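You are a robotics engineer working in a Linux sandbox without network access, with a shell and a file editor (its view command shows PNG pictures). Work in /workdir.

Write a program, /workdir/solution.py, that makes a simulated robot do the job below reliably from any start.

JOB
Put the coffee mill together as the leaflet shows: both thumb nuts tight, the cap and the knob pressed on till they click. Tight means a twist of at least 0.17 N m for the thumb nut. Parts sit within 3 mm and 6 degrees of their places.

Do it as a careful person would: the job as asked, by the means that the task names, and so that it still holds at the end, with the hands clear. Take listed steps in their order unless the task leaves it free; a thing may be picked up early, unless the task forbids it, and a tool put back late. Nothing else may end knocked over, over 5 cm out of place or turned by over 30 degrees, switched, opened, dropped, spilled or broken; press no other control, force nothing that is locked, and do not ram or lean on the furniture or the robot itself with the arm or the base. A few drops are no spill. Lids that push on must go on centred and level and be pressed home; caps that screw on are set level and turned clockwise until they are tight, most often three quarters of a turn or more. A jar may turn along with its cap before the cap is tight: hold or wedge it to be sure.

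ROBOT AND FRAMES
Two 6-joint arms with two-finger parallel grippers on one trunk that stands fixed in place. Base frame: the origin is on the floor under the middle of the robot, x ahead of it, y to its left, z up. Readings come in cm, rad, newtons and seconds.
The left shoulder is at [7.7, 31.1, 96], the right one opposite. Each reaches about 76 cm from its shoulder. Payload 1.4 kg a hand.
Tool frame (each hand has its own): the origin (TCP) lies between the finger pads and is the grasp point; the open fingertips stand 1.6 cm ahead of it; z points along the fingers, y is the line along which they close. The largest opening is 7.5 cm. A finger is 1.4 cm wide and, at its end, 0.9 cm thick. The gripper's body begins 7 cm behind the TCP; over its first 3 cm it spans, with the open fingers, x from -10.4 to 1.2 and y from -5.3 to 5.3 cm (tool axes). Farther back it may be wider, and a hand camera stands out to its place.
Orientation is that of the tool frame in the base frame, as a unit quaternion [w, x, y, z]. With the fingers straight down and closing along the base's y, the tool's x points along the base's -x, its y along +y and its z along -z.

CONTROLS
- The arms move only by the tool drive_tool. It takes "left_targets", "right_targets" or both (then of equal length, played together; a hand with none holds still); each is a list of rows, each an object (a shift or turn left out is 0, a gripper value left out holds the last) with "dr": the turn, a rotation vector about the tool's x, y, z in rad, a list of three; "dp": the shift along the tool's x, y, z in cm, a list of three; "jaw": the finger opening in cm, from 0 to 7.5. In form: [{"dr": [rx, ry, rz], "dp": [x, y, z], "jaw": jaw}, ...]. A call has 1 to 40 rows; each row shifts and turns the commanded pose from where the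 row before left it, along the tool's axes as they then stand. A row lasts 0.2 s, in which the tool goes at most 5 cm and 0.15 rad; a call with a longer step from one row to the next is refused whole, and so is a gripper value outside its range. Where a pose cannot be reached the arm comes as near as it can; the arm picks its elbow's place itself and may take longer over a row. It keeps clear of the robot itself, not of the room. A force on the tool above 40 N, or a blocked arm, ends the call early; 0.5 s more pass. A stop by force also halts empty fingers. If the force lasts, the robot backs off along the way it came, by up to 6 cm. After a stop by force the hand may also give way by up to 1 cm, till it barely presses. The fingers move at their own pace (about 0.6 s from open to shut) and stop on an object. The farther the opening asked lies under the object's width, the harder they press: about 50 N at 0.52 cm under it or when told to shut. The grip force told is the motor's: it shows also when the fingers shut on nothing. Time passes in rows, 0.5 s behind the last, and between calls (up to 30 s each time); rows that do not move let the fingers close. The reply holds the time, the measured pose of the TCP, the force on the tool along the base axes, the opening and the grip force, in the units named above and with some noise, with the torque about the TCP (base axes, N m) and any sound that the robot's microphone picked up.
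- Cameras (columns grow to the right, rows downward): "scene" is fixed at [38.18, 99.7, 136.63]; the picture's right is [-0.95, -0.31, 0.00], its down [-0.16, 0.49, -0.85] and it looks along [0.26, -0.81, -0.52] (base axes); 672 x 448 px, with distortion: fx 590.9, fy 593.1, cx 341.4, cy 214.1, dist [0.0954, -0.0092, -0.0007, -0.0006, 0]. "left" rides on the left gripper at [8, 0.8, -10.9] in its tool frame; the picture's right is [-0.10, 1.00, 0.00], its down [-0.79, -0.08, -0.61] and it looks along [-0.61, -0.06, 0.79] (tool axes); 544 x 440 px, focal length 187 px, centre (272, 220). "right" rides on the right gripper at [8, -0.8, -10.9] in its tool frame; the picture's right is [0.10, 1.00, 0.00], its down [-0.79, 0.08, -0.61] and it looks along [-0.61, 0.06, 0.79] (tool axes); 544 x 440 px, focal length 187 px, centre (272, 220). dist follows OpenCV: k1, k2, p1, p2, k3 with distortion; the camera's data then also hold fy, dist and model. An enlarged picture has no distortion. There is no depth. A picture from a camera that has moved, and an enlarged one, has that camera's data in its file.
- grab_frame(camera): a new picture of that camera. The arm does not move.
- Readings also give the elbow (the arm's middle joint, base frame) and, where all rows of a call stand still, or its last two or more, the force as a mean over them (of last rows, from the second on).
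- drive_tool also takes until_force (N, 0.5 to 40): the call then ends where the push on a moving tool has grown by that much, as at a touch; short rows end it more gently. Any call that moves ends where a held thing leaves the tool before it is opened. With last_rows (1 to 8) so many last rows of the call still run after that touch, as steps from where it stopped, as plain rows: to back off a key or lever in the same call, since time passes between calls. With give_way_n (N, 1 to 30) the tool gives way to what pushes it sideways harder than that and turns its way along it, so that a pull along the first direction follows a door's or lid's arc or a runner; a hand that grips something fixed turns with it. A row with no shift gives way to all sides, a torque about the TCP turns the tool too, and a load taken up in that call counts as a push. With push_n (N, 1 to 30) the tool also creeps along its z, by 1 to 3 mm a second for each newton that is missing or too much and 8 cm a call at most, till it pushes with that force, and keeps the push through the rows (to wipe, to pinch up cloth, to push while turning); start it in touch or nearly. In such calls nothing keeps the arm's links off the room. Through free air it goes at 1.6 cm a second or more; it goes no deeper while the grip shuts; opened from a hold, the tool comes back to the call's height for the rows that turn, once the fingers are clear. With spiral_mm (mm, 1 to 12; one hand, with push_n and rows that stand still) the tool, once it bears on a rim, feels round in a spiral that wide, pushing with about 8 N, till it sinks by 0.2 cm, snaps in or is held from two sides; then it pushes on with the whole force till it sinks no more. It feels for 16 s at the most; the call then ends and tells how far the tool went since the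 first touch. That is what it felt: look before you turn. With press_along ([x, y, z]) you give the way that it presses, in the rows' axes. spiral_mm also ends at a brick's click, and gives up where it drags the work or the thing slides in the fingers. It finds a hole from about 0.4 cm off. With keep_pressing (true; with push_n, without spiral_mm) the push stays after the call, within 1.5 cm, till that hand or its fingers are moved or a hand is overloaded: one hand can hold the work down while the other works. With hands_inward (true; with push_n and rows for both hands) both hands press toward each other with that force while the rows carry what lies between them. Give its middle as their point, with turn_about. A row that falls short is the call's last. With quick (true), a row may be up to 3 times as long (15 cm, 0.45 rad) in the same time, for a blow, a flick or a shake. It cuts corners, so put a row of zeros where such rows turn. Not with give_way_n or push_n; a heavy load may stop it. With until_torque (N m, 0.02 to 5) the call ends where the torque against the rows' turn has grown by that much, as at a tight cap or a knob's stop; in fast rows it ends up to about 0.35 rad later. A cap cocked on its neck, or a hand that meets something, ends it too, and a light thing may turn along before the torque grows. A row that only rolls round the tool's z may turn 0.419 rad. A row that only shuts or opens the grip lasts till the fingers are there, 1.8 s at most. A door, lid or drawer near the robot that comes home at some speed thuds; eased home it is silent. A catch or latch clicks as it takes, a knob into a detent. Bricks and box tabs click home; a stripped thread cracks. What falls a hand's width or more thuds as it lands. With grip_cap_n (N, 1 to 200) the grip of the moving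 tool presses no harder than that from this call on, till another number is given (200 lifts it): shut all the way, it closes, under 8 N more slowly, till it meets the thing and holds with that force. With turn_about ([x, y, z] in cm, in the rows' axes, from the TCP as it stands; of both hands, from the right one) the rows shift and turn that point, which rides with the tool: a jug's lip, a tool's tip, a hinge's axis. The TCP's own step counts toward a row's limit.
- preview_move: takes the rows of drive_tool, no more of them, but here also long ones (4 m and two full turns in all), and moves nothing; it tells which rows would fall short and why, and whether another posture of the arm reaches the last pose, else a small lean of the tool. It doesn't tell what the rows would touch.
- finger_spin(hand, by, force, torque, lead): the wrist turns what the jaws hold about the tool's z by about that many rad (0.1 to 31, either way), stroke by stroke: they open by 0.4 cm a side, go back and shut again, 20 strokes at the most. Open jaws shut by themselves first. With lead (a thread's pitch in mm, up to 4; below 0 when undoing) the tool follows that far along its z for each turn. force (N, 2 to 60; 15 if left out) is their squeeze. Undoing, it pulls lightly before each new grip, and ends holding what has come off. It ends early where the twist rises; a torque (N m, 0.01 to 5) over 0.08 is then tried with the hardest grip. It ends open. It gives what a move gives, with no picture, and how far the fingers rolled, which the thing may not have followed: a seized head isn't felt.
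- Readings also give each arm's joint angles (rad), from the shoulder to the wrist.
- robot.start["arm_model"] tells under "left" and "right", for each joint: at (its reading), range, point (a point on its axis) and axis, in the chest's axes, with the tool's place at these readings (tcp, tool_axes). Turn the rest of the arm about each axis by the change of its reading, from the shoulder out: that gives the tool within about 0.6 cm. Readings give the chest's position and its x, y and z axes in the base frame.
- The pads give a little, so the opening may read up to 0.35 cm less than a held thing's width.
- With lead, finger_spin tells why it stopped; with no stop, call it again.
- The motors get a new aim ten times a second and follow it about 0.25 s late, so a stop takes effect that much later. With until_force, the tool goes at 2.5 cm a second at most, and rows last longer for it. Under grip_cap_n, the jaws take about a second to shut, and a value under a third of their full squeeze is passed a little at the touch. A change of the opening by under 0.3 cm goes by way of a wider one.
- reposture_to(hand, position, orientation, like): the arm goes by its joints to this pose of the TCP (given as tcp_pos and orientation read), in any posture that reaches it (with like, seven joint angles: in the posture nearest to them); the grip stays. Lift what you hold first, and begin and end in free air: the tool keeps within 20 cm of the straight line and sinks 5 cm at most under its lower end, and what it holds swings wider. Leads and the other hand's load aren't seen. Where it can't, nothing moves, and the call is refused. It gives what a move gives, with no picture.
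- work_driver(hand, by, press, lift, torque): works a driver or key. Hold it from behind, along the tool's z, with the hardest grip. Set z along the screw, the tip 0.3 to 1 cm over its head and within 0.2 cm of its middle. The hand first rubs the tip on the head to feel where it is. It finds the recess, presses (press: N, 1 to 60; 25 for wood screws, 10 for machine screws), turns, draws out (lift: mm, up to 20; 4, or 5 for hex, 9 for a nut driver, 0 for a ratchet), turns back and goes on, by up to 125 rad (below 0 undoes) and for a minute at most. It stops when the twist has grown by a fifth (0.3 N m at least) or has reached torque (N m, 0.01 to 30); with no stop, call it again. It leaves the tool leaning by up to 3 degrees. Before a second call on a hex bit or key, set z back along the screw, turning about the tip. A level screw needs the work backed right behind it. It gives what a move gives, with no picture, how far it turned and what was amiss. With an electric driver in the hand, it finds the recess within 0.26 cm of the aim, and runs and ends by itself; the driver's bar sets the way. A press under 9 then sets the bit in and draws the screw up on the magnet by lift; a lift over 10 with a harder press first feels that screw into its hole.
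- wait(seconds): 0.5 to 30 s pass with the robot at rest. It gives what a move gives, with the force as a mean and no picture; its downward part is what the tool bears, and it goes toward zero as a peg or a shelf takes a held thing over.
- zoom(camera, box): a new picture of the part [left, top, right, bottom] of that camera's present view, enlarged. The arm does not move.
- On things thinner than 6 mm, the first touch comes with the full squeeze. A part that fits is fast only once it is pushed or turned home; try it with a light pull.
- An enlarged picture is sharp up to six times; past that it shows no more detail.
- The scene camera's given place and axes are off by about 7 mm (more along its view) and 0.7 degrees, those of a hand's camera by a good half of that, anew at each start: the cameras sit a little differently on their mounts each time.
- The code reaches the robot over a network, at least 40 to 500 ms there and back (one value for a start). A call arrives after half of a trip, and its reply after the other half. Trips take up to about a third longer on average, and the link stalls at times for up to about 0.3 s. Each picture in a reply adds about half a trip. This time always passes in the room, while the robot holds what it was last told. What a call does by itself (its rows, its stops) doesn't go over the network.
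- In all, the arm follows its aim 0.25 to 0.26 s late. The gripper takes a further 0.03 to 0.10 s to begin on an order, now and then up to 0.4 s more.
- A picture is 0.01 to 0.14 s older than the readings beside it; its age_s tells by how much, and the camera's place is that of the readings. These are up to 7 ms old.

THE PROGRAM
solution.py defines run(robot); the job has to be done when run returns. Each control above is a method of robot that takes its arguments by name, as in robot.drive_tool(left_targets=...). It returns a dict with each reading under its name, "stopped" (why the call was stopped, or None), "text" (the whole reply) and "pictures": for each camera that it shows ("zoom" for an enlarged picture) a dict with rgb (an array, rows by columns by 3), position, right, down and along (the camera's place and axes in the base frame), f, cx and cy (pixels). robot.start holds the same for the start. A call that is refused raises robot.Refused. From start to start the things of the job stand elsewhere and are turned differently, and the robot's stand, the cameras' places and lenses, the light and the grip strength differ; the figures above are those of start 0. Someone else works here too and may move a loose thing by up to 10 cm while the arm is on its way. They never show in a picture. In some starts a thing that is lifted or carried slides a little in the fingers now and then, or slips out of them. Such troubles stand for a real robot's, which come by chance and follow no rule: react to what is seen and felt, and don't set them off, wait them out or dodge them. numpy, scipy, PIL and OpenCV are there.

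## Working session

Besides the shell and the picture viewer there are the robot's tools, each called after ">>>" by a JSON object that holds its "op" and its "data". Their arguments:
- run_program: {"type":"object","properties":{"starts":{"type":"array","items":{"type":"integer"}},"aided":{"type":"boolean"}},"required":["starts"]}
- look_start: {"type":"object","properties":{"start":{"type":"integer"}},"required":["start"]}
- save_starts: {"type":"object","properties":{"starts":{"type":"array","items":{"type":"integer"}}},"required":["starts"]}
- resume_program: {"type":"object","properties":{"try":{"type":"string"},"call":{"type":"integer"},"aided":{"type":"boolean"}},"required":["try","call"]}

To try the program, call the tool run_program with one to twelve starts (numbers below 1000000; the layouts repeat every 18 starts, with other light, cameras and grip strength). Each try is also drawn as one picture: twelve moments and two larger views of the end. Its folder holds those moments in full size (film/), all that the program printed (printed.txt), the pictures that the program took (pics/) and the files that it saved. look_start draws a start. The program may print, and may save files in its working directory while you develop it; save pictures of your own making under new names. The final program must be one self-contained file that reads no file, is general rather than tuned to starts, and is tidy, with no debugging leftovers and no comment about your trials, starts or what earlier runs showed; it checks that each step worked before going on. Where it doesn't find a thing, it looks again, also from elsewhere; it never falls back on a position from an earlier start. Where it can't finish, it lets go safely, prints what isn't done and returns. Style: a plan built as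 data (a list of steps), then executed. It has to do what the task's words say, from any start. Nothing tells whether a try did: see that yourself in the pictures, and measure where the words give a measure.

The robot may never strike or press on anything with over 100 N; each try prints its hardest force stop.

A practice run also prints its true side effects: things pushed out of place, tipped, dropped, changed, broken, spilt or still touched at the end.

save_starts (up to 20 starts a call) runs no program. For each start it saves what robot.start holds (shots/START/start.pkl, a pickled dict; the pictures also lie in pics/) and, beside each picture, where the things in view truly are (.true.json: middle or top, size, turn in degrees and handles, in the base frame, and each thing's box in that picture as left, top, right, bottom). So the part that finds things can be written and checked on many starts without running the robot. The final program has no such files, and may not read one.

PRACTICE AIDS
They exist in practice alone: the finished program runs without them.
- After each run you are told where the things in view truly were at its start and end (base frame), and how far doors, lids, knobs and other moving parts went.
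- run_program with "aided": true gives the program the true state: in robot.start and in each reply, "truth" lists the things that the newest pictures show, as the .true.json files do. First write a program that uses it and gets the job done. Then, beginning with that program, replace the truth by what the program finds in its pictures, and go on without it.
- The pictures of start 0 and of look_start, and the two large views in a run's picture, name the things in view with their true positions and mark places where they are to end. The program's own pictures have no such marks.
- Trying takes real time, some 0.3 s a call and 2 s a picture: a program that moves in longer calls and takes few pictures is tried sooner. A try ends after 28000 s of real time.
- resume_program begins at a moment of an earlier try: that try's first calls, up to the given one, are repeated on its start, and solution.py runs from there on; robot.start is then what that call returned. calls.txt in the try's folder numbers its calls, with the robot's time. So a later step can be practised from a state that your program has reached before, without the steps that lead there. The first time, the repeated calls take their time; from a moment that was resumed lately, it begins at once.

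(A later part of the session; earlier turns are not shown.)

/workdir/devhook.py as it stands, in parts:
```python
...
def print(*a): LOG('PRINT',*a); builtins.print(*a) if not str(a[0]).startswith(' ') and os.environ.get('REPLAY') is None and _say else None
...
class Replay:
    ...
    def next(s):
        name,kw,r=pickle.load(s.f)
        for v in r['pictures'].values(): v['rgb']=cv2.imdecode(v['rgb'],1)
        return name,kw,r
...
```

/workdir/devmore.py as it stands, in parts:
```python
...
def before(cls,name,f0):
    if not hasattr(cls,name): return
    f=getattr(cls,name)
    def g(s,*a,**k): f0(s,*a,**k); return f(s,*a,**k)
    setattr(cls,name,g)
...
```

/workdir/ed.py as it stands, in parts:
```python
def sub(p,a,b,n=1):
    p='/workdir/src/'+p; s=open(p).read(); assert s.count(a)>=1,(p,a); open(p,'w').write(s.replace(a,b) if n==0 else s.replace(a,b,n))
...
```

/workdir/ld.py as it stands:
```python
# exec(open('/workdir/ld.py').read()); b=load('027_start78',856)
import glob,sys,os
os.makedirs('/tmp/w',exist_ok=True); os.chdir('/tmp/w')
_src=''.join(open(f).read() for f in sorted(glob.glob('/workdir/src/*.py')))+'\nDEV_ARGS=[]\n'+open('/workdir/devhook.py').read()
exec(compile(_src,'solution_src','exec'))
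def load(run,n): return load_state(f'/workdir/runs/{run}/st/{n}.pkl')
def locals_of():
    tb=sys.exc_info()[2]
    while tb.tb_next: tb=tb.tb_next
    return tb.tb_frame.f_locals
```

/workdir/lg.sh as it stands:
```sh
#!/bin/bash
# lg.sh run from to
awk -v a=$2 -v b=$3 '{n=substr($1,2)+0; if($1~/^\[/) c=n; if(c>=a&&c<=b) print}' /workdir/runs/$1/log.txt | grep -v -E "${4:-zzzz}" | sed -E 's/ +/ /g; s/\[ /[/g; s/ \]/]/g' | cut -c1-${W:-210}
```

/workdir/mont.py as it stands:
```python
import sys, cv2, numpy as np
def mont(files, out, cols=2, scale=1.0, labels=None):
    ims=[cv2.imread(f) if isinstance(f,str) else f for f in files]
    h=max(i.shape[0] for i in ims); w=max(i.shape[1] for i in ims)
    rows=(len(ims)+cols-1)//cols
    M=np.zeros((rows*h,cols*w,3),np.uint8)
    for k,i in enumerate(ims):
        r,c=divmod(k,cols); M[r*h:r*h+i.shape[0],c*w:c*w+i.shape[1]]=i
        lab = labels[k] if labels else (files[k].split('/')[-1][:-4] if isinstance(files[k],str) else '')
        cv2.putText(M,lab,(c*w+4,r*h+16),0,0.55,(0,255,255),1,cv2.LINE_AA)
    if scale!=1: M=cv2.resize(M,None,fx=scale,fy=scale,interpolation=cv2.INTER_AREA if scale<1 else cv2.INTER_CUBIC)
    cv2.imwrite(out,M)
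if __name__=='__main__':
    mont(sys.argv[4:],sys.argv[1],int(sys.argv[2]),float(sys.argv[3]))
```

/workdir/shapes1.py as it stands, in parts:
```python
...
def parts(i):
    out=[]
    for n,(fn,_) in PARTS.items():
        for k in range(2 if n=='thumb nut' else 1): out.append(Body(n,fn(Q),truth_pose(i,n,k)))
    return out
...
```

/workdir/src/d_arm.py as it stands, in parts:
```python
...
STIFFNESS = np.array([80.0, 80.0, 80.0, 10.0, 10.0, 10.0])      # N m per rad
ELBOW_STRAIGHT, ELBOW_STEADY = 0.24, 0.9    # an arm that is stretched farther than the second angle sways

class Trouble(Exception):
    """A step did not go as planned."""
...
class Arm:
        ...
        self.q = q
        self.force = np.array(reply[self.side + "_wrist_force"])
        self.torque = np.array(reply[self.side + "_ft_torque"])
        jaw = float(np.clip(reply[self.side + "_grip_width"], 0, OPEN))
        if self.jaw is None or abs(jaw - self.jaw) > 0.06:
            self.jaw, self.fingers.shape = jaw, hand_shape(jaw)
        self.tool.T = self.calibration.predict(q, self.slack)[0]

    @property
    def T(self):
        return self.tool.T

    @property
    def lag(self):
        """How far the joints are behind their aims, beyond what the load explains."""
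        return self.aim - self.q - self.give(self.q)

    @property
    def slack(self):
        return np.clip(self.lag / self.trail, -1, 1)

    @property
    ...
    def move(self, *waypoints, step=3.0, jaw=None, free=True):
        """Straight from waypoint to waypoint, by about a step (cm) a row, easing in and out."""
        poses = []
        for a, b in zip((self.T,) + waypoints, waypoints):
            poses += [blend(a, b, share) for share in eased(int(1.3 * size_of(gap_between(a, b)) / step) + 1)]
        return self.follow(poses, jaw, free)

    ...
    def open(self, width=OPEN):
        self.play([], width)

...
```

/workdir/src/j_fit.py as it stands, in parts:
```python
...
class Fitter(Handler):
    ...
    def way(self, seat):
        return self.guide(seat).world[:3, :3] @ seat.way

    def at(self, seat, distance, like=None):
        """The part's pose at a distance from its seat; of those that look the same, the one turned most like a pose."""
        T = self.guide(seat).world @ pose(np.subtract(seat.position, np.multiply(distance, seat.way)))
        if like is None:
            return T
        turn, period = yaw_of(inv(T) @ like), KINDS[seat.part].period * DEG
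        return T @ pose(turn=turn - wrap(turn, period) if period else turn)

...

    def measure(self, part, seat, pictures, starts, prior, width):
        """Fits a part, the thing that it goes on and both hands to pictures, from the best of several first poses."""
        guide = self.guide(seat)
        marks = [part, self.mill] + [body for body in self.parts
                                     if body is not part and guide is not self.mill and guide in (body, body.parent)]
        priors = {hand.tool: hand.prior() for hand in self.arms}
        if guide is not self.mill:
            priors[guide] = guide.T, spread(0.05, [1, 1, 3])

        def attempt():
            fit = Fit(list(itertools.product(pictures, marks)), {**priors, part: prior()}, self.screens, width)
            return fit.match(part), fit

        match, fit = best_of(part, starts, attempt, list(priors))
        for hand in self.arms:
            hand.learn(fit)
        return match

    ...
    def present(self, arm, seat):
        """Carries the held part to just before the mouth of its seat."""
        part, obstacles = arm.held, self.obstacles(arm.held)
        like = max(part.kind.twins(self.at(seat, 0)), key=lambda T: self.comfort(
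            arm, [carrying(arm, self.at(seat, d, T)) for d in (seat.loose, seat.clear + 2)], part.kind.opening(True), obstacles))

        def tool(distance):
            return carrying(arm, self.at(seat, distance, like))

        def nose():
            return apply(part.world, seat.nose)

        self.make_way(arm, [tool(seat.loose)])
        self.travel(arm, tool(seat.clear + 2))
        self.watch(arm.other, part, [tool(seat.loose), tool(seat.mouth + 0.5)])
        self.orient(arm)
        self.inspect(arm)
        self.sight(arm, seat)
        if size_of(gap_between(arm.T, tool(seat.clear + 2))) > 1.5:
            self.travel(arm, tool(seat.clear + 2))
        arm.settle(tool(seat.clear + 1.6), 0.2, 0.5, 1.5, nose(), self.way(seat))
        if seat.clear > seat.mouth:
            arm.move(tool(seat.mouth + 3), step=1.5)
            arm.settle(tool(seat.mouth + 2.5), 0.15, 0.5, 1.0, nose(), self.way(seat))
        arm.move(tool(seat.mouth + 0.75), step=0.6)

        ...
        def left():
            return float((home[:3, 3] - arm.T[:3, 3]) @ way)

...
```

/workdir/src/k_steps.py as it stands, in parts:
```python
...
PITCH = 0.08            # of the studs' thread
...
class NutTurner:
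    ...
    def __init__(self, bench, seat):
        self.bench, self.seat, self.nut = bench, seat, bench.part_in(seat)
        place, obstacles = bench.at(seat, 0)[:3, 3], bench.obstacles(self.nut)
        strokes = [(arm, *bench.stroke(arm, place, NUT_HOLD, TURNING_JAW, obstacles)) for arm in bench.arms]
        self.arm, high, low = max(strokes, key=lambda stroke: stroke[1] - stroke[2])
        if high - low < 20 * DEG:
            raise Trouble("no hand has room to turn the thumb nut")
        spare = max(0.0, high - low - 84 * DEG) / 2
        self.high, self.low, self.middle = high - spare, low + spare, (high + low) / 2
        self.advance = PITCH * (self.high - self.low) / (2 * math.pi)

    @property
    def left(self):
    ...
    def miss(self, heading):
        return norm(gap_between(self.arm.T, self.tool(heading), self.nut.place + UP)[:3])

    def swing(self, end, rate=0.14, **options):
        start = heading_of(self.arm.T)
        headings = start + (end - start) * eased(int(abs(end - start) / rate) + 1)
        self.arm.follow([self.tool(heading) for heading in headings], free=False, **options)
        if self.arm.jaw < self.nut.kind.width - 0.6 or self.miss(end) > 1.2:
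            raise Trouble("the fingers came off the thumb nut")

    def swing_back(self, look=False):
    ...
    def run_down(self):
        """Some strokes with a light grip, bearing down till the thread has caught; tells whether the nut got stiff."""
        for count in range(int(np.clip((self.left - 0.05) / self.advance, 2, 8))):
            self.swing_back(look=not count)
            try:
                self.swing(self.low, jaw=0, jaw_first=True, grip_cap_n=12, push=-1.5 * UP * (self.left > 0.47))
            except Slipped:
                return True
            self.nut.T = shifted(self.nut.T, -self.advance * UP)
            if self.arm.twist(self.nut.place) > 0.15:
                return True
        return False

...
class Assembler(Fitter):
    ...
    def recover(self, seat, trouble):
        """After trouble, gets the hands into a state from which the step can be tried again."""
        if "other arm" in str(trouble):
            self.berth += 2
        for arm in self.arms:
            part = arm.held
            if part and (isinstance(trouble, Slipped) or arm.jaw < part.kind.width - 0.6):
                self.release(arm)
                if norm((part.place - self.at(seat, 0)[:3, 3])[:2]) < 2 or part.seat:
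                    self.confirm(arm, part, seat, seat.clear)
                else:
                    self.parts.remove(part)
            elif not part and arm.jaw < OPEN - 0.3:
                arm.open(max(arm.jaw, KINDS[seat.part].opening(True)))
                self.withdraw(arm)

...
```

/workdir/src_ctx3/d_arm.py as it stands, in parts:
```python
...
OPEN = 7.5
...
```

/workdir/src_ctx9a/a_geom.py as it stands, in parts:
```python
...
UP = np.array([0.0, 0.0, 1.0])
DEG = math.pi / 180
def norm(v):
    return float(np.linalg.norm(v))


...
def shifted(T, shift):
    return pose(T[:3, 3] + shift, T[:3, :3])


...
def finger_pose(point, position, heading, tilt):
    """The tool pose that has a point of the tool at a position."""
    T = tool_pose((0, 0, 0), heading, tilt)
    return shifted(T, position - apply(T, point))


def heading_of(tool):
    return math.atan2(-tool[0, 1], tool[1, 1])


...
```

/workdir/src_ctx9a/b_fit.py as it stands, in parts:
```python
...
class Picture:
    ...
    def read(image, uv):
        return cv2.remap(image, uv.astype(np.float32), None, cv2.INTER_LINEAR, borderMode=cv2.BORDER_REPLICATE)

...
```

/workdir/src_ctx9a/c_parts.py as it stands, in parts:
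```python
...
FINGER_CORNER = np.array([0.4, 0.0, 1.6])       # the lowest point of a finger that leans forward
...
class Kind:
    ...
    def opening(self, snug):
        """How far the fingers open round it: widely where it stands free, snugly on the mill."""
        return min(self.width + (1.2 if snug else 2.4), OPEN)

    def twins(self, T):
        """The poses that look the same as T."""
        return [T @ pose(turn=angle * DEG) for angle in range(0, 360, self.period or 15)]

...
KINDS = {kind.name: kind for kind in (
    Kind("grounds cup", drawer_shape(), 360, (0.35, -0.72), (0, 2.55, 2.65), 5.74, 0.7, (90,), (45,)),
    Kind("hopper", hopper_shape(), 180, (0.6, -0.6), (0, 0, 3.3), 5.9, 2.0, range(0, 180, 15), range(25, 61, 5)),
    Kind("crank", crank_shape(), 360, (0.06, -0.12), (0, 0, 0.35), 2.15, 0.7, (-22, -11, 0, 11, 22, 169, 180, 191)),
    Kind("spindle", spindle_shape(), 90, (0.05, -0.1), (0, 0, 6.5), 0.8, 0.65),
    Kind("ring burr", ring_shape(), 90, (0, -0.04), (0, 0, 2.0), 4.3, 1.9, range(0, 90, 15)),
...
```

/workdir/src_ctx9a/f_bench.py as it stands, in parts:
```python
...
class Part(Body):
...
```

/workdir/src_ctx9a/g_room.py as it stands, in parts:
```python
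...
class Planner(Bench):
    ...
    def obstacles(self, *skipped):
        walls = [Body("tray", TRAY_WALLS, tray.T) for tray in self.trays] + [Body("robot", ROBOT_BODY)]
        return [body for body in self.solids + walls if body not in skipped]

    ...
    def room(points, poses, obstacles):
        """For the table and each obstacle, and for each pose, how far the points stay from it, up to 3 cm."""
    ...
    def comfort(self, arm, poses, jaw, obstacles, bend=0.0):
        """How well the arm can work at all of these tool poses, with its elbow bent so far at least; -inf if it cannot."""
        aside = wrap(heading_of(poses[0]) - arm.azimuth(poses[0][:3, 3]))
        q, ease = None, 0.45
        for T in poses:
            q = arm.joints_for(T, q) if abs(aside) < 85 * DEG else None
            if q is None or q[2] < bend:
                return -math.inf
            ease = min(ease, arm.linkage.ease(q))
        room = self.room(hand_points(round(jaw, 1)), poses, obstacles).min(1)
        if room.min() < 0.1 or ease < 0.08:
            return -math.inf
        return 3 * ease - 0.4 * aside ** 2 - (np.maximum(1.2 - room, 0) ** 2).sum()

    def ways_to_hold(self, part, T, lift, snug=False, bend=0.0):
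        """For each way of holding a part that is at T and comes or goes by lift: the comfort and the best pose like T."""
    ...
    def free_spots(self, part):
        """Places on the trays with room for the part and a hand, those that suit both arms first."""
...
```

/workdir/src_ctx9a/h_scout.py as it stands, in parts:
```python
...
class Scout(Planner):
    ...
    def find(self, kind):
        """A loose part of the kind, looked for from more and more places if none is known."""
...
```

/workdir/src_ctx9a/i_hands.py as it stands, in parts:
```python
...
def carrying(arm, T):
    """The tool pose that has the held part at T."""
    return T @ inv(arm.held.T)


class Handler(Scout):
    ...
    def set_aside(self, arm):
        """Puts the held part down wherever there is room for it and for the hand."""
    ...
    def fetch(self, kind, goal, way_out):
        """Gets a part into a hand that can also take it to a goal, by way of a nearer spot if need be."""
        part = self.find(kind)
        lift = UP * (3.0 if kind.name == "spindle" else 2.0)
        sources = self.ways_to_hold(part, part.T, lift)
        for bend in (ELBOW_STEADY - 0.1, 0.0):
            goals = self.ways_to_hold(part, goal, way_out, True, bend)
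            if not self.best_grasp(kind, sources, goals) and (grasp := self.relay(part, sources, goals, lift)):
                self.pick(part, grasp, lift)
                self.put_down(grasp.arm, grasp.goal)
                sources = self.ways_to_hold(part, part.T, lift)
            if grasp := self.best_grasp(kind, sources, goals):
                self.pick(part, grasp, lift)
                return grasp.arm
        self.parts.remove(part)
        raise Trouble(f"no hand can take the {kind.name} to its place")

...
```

```bash
cd /workdir && cp -r src src_ctx10a && cat ed.py && export OMP_NUM_THREADS=1 && cat > /tmp/a.py <<'EOF'
exec(open('/workdir/ld.py').read())
print(load('027_start78',846).left.linkage.limits)
for d in sorted(glob.glob('/workdir/runs/027_start*')):
    print(d[-2:],' | '.join(re.sub(r'.*pick (.*?) (l|r)\w+ score (\S+) tilt (\d+).*',r'\1 \2\4(\3)',l.strip()).replace('hopper ','').replace('thumb ','').replace('spindle ','').replace('setting ','').replace('crank ','').replace('grounds ','').replace('coil ','').replace(' burr','') for l in open(d+'/log.txt') if '] pick ' in l))
b=load('027_start78',846); seat=PLAN[b.dev_step][1]; part=b.find(KINDS[seat.part])
for bend in (.8,.7,.6,.5,0):
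    g=b.ways_to_hold(part,b.at(seat,0),UP*(seat.clear+2),True,bend); print(bend,'goals',[(k[0].side,k[1],k[2],round(float(v[0]),2)) for k,v in g.items()])
src=b.ways_to_hold(part,part.T,2*UP); print('sources',[(k[0].side,k[1],k[2],round(float(v[0]),2)) for k,v in src.items()])
print(b.free_spots(part)[:12])
EOF
python /tmp/a.py
```

```text
def sub(p,a,b,n=1):
    p='/workdir/src/'+p; s=open(p).read(); assert s.count(a)>=1,(p,a); open(p,'w').write(s.replace(a,b) if n==0 else s.replace(a,b,n))
def cut(p,a,b,new):
    p='/workdir/src/'+p; s=open(p).read(); i=s.index(a); j=s.index(b,i) if b else len(s); open(p,'w').write(s[:i]+new+s[j:])
[[-2.58 -1.54  0.39 -1.54  0.03 -2.06]
 [ 3.02  2.06  3.05  1.54  3.11  2.06]]
72 cup l45(2.13) | l40(2.59) | cone l40(2.56) | ring l40(1.45) | spring l30(1.35) | r55(2.16) | nut l45(1.56) | nut l40(1.27) | nut r40(1.04) | cover l40(2.11) | ring r45(-0.17) | l30(0.37) | cap r45(0.82) | knob r40(2.65)
73 cup l45(2.11) | l35(2.63) | cone l40(2.55) | ring l40(1.45) | spring l30(1.33) | l60(0.78) | nut l45(1.54) | nut l35(1.35) | nut r45(0.97) | cover l40(2.11) | ring l50(-0.85) | l30(0.49) | cap l50(0.58) | knob r50(2.42)
74 cup l45(2.06) | l35(2.68) | cone l40(2.60) | ring l40(1.46) | ring l40(1.45) | spring l25(1.43) | l55(1.85) | nut l45(1.40) | nut l20(1.41) | cover l30(2.32) | ring l45(0.22) | l30(-0.94) | cap l45(0.85) | knob r40(2.58)
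76 cup l45(2.03) | l35(2.55) | cone l40(2.53) | ring l40(1.43) | spring l30(1.43) | spring l30(1.38) | r50(2.41) | r50(2.41) | nut l40(1.69) | nut l30(1.43) | nut r45(1.08) | cover l30(2.30) | ring l45(0.31) | l25(0.45) | cap l40(1.08) | knob r40(2.65)
78 cup l45(2.22) | l35(2.70) | cone l40(2.61) | ring l50(1.47) | ring l50(1.47) | spring l40(1.21) | r45(2.06) | nut l50(1.07) | nut l50(0.87) | cover r45(2.09) | ring r45(-0.18)
79 cup l45(2.20) | l35(2.68) | cone l40(2.60) | ring l40(1.48) | spring l35(1.29)
81 cup l45(2.04) | l35(2.57) | cone l40(2.53) | ring l40(1.45) | spring l25(1.33) | r55(2.22) | nut l45(1.64) | nut l25(1.45) | cover l35(2.22) | ring l45(0.03) | l25(0.62) | cap l45(0.84) | knob r40(2.65)
82 cup l45(2.01) | cup l45(1.52) | l35(2.58) | cone l40(2.53) | ring l40(1.34) | spring l25(1.39) | r55(2.21) | nut l45(1.65) | nut l20(1.67) | cover l35(2.29) | ring l45(0.30) | l25(0.89) | cap l45(0.89) | knob r40(2.65)
84 cup l45(1.94) | cup l45(1.28) | l35(2.54) | cone l40(2.46) | ring l50(1.33) | spring l25(1.39) | r60(1.90) | nut l35(1.69) | nut l30(0.39) | cover l30(2.40) | ring l40(0.58) | l25(1.00) | cap l40(0.95) | knob r50(2.43)
85 cup l45(2.12) | l35(2.65) | cone l40(2.57) | ring l40(1.46) | spring l25(1.45) | r60(1.74) | nut l45(1.52) | nut l25(1.03) | cover l35(2.30) | ring l50(0.03) | l30(0.58) | cap l45(0.84) | knob r40(2.65)
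86 cup l45(2.11) | l40(2.58) | cone l40(2.55) | ring l50(1.43) | spring l35(1.21) | r45(2.41) | nut l45(1.58) | nut l45(1.58)
88 cup l45(2.13) | l40(2.54) | cone l40(2.57) | ring r50(1.47) | ring l40(1.46) | spring l35(1.33) | r45(2.48) | nut l40(1.63) | nut l30(1.46) | nut r35(1.05) | cover r40(2.13) | ring r40(-0.00)
0.8 goals [('left', 0, 40, 0.28), ('left', 0, 45, 0.24), ('left', 0, 50, 0.21), ('right', 0, 45, 0.26), ('right', 0, 50, 0.22)]
0.7 goals [('left', 0, 35, 0.05), ('left', 0, 40, 0.28), ('left', 0, 45, 0.24), ('left', 0, 50, 0.21), ('right', 0, 40, 0.04), ('right', 0, 45, 0.26), ('right', 0, 50, 0.22)]
0.6 goals [('left', 0, 35, 0.05), ('left', 0, 40, 0.28), ('left', 0, 45, 0.24), ('left', 0, 50, 0.21), ('right', 0, 40, 0.04), ('right', 0, 45, 0.26), ('right', 0, 50, 0.22)]
0.5 goals [('left', 0, 35, 0.05), ('left', 0, 40, 0.28), ('left', 0, 45, 0.24), ('left', 0, 50, 0.21), ('right', 0, 40, 0.04), ('right', 0, 45, 0.26), ('right', 0, 50, 0.22)]
0 goals [('left', 0, 35, 0.05), ('left', 0, 40, 0.28), ('left', 0, 45, 0.24), ('left', 0, 50, 0.21), ('right', 0, 40, 0.04), ('right', 0, 45, 0.26), ('right', 0, 50, 0.22)]
sources [('right', 0, 20, 0.21), ('right', 0, 25, 0.21), ('right', 0, 30, 0.07), ('right', 0, 35, 0.0), ('right', 0, 40, -0.22), ('right', 0, 45, -0.3), ('right', 0, 50, -0.54)]
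[array([ 43.62, -14.66,  74.5 ]), array([ 48.09, -14.13,  74.5 ]), array([ 52.56, -13.6 ,  74.5 ]), array([ 57.03, -13.07,  74.5 ]), array([41.93, 26.64, 74.5 ]), array([ 53.09, -18.07,  74.5 ]), array([46.43, 26.71, 74.5 ]), array([ 61.5 , -12.53,  74.5 ]), array([41.85, 31.14, 74.5 ]), array([ 59.05, -17.36,  74.5 ]), array([50.92, 26.79, 74.5 ]), array([ 65.97, -12.  ,  74.5 ])]
```

```bash
cd /workdir && export OMP_NUM_THREADS=1 && cat > /tmp/e.py <<'EOF'
exec(open('/workdir/ed.py').read())
sub('g_room.py','''        if room.min() < 0.1 or ease < 0.08:
            return -math.inf
        return 3 * ease - 0.4 * aside ** 2 - (np.maximum(1.2 - room, 0) ** 2).sum()''','''        if room.min() < -0.08 or ease < 0.08:
            return -math.inf
        return 3 * ease - 0.4 * aside ** 2 - (np.maximum(1.2 - room, 0) ** 2).sum() - 15 * max(0.12 - room.min(), 0)''')
sub('j_fit.py','''        like = max(part.kind.twins(self.at(seat, 0)), key=lambda T: self.comfort(
            arm, [carrying(arm, self.at(seat, d, T)) for d in (seat.loose, seat.clear + 2)], part.kind.opening(True), obstacles))
''','''
        def merits(twin):
            ends = [carrying(arm, self.at(seat, distance, twin)) for distance in (seat.loose, seat.clear + 2)]
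            return [self.comfort(arm, ends, part.kind.opening(True), things) for things in (obstacles, [])]

        like = max(part.kind.twins(self.at(seat, 0)), key=merits)
''')
sub('k_steps.py','''        self.advance = PITCH * (self.high - self.low) / (2 * math.pi)

''','''
    @property
    def advance(self):
        return PITCH * (self.high - self.low) / (2 * math.pi)

''')
sub('k_steps.py','''self.miss(end) > 1.2:
            raise Trouble("the fingers came off the thumb nut")
''','''self.miss(end) > 1.8:
            raise Trouble("the fingers came off the thumb nut")
''')
sub('k_steps.py','''            self.nut.T = shifted(self.nut.T, -self.advance * UP)
''','''            self.nut.T = shifted(self.nut.T, -self.advance * UP)
            if self.miss(self.low) > 0.6 and self.high - self.low > 45 * DEG:
                self.low += 6 * DEG
''')
sub('d_arm.py','ELBOW_STRAIGHT, ELBOW_STEADY = 0.24, 0.9 ','ELBOW_STRAIGHT, ELBOW_STEADY = 0.24, 0.95')
sub('i_hands.py','(ELBOW_STEADY - 0.1, 0.0)','(ELBOW_STEADY - 0.15, 0.0)')
sub('k_steps.py','''            elif not part and arm.jaw < OPEN - 0.3:
''','''            elif part and not part.seat and part.name != "spindle":
                if self.before(part, seat):
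                    arm.move(shifted(arm.T, self.way(seat) * (self.distance(part, seat) - seat.clear - 2)), step=1, free=False)
                self.set_aside(arm)
            elif not part and arm.jaw < OPEN - 0.3:
''')
sub('k_steps.py','''                if norm((part.place - self.at(seat, 0)[:3, 3])[:2]) < 2 or part.seat:
''','''                if self.before(part, seat) or part.seat:
''')
sub('j_fit.py','''    def measure(self''','''    def before(self, part, seat):
        """Whether a part is on the line into a seat, and not far from it."""
        distance = self.distance(part, seat)
        return distance < seat.clear + 3 and norm(part.place - self.at(seat, distance)[:3, 3]) < 2

    def measure(self''')
EOF
python /tmp/e.py && grep -n "ELBOW_STRAIGHT, " src/d_arm.py && cat > /tmp/a.py <<'EOF'
exec(open('/workdir/ld.py').read())
for run,n in (('027_start78',856),('027_start79',277)):
    b=load(run,n); seat=PLAN[b.dev_step][1]; arm=next(a for a in b.arms if a.held); part=arm.held; obstacles=b.obstacles(part)
    opts=[(b.comfort(arm,[carrying(arm,b.at(seat,d,T)) for d in (seat.loose,seat.clear+2)],part.kind.opening(True),obstacles),T) for T in part.kind.twins(b.at(seat,0))]
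    print([(round(float(c),2),round(heading_of(carrying(arm,T))/DEG)) for c,T in opts if c>-99])
b=load('027_start88',847); crank=b.find(KINDS['crank']).T
b=load('027_start88',891); seat=PLAN[b.dev_step][1]; part=Part(KINDS['crank'],crank); b.parts.append(part)
for bend in (.8,0):
    g=b.ways_to_hold(part,b.at(seat,0),UP*(seat.clear+2),True,bend); print('goals',[(k[0].side,k[1],k[2],round(float(v[0]),2)) for k,v in g.items()])
EOF
python /tmp/a.py
```

```text
9:ELBOW_STRAIGHT, ELBOW_STEADY = 0.24, 0.95   # an arm that is stretched farther than the second angle sways
[(-0.77, 13), (-0.75, 28), (-0.83, 43), (-0.94, 58), (-1.71, 73)]
[(-2.98, -76), (-3.02, -61), (-3.05, -46), (-3.03, -31), (-3.02, -16), (-3.14, -1), (-3.25, 14), (-3.39, 29)]
goals [('left', 0, 45, -1.78), ('left', 0, 50, -2.08), ('left', 11, 40, -1.29), ('left', 11, 45, -1.62), ('left', 11, 50, -1.92), ('left', 22, 35, -0.85), ('left', 22, 40, -1.15), ('left', 22, 45, -1.48), ('left', 22, 50, -1.78)]
goals [('left', -11, 50, -2.84), ('left', 0, 40, -2.05), ('left', 0, 45, -1.78), ('left', 0, 50, -2.08), ('left', 11, 35, -1.54), ('left', 11, 40, -1.29), ('left', 11, 45, -1.62), ('left', 11, 50, -1.92), ('left', 22, 35, -0.85), ('left', 22, 40, -1.15), ('left', 22, 45, -1.48), ('left', 22, 50, -1.78)]
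```

```bash
cd /workdir && export OMP_NUM_THREADS=1 && W=160 ./lg.sh 027_start86 610 655 "learn|play|resync" | head -30; ls runs/027_start86/pics | awk -F_ '$1>=610 && $1<=650' | grep png | tr '\n' ' '; cat > /tmp/a.py <<'EOF'
exec(open('/workdir/ld.py').read())
b=load('027_start86',610); arm=b.left
for r in (26,30,33,36,39,42,45,48,51,54,57,60):
    ok=[t for t in range(-35,70,5) if b.comfort(arm,[finger_pose(FINGER_CORNER,np.array([arm.base[0]+r,arm.base[1]+20*0,75.1+dz]),0,t*DEG) for dz in (0,3)],3.5,[])>-9]
    print(r,ok[:1],ok[-1:])
EOF
python /tmp/a.py
```

```text
[610 1156s] CHECK thumb nut True 0.06 0.66 [-5.97 0.04 9.91 -0.89 -1.54 -1.25]
[610 1156s] STATE thumb nut 610
[610 1156s] === STEP fit thumb nut
[610 1156s] route left [[38.0, 33.0, 100.0]] cpu 1.0
[614 1164s] examine thumb nut 0.33 [59.58 34.68 74.51] -0.0 hue [0.07 -0.75]
[614 1164s] find thumb nut None cpu 0.9
[614 1164s] route right [[42.0, -23.0, 100.0]] cpu 0.9
[617 1170s] find thumb nut None cpu 0.8
[617 1170s] route left [[41.0, 26.0, 100.0]] cpu 0.5
[621 1176s] find thumb nut None cpu 0.7
[621 1176s] route right [[44.0, -29.0, 100.0]] cpu 0.5
[624 1180s] find thumb nut None cpu 0.7
[624 1180s] route left [[39.0, 40.0, 100.0]] cpu 0.4
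[628 1185s] examine thumb nut 0.38 [59.71 34.64 74.5] -0.0 hue [0.09 -0.89]
[629 1185s] examine thumb nut 0.38 [59.7 34.63 74.5] 0.0 hue [0.07 -0.9]
[629 1185s] find thumb nut None cpu 0.7
[629 1185s] route right [[43.0, -16.0, 100.0]] cpu 0.4
[633 1192s] find thumb nut None cpu 0.5
[633 1192s] route left [[27.0, 22.0, 100.0]] cpu 0.3
[636 1197s] find thumb nut None cpu 0.5
[636 1197s] route right [[31.0, -8.0, 100.0]] cpu 0.3
[639 1202s] find thumb nut None cpu 0.7
[639 1202s] route left [[31.0, 41.0, 100.0]] cpu 0.4
[642 1206s] find thumb nut None cpu 0.7
[642 1206s] route right [[30.0, -30.0, 100.0]] cpu 0.3
[645 1211s] find thumb nut None cpu 0.7
[645 1211s] route left [[47.0, 23.0, 100.0]] cpu 0.3
[649 1217s] find thumb nut None cpu 0.6
[649 1217s] route right [[49.0, -9.0, 100.0]] cpu 0.3
[653 1224s] find thumb nut None cpu 0.4
616_left.png 617_zoom.png 622_left.png 623_zoom.png 26 [-30] [45]
30 [-25] [55]
33 [-20] [55]
36 [-15] [55]
39 [-10] [55]
42 [-5] [55]
45 [0] [55]
48 [5] [55]
51 [15] [55]
54 [20] [55]
57 [25] [55]
60 [35] [55]
```

```bash
cd /workdir && python mont.py v/a.png 3 0.7 runs/027_start86/ov/0614_examine_thumb_nut.jpg runs/027_start86/ov/0628_examine_thumb_nut.jpg runs/027_start86/pics/623_zoom.png; ls runs/027_start86/pics | wc -l
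```

```text
706
```

View /workdir/v/a.png

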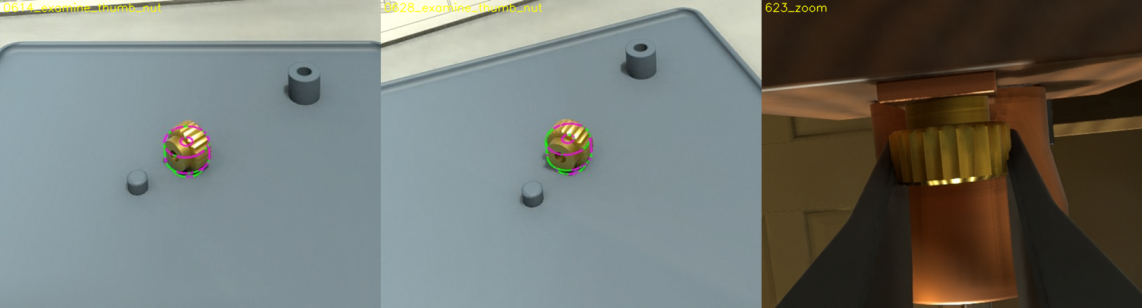

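```bash
cd /workdir && ls runs/027_start85/film | tail -5 && python - <<'EOF'
import glob,cv2,numpy as np
fs=sorted(glob.glob('/workdir/runs/027_start85/film/*'))
for f in fs[-4:]: print(f,cv2.imread(f).shape)
EOF
ls runs/027_start85/pics | grep -E "(left|right).png" | tail -12 | tr '\n' ' '
```

```text
07_884s.png
08_1043s.png
09_1225s.png
10_1522s.png
11_1721s.png
/workdir/runs/027_start85/film/08_1043s.png (400, 640, 3)
/workdir/runs/027_start85/film/09_1225s.png (400, 640, 3)
/workdir/runs/027_start85/film/10_1522s.png (400, 640, 3)
/workdir/runs/027_start85/film/11_1721s.png (400, 640, 3)
924_left.png 926_left.png 931_left.png 941_left.png 949_left.png 952_left.png 956_left.png 967_right.png 969_left.png 972_left.png 976_left.png 997_left.png 
```

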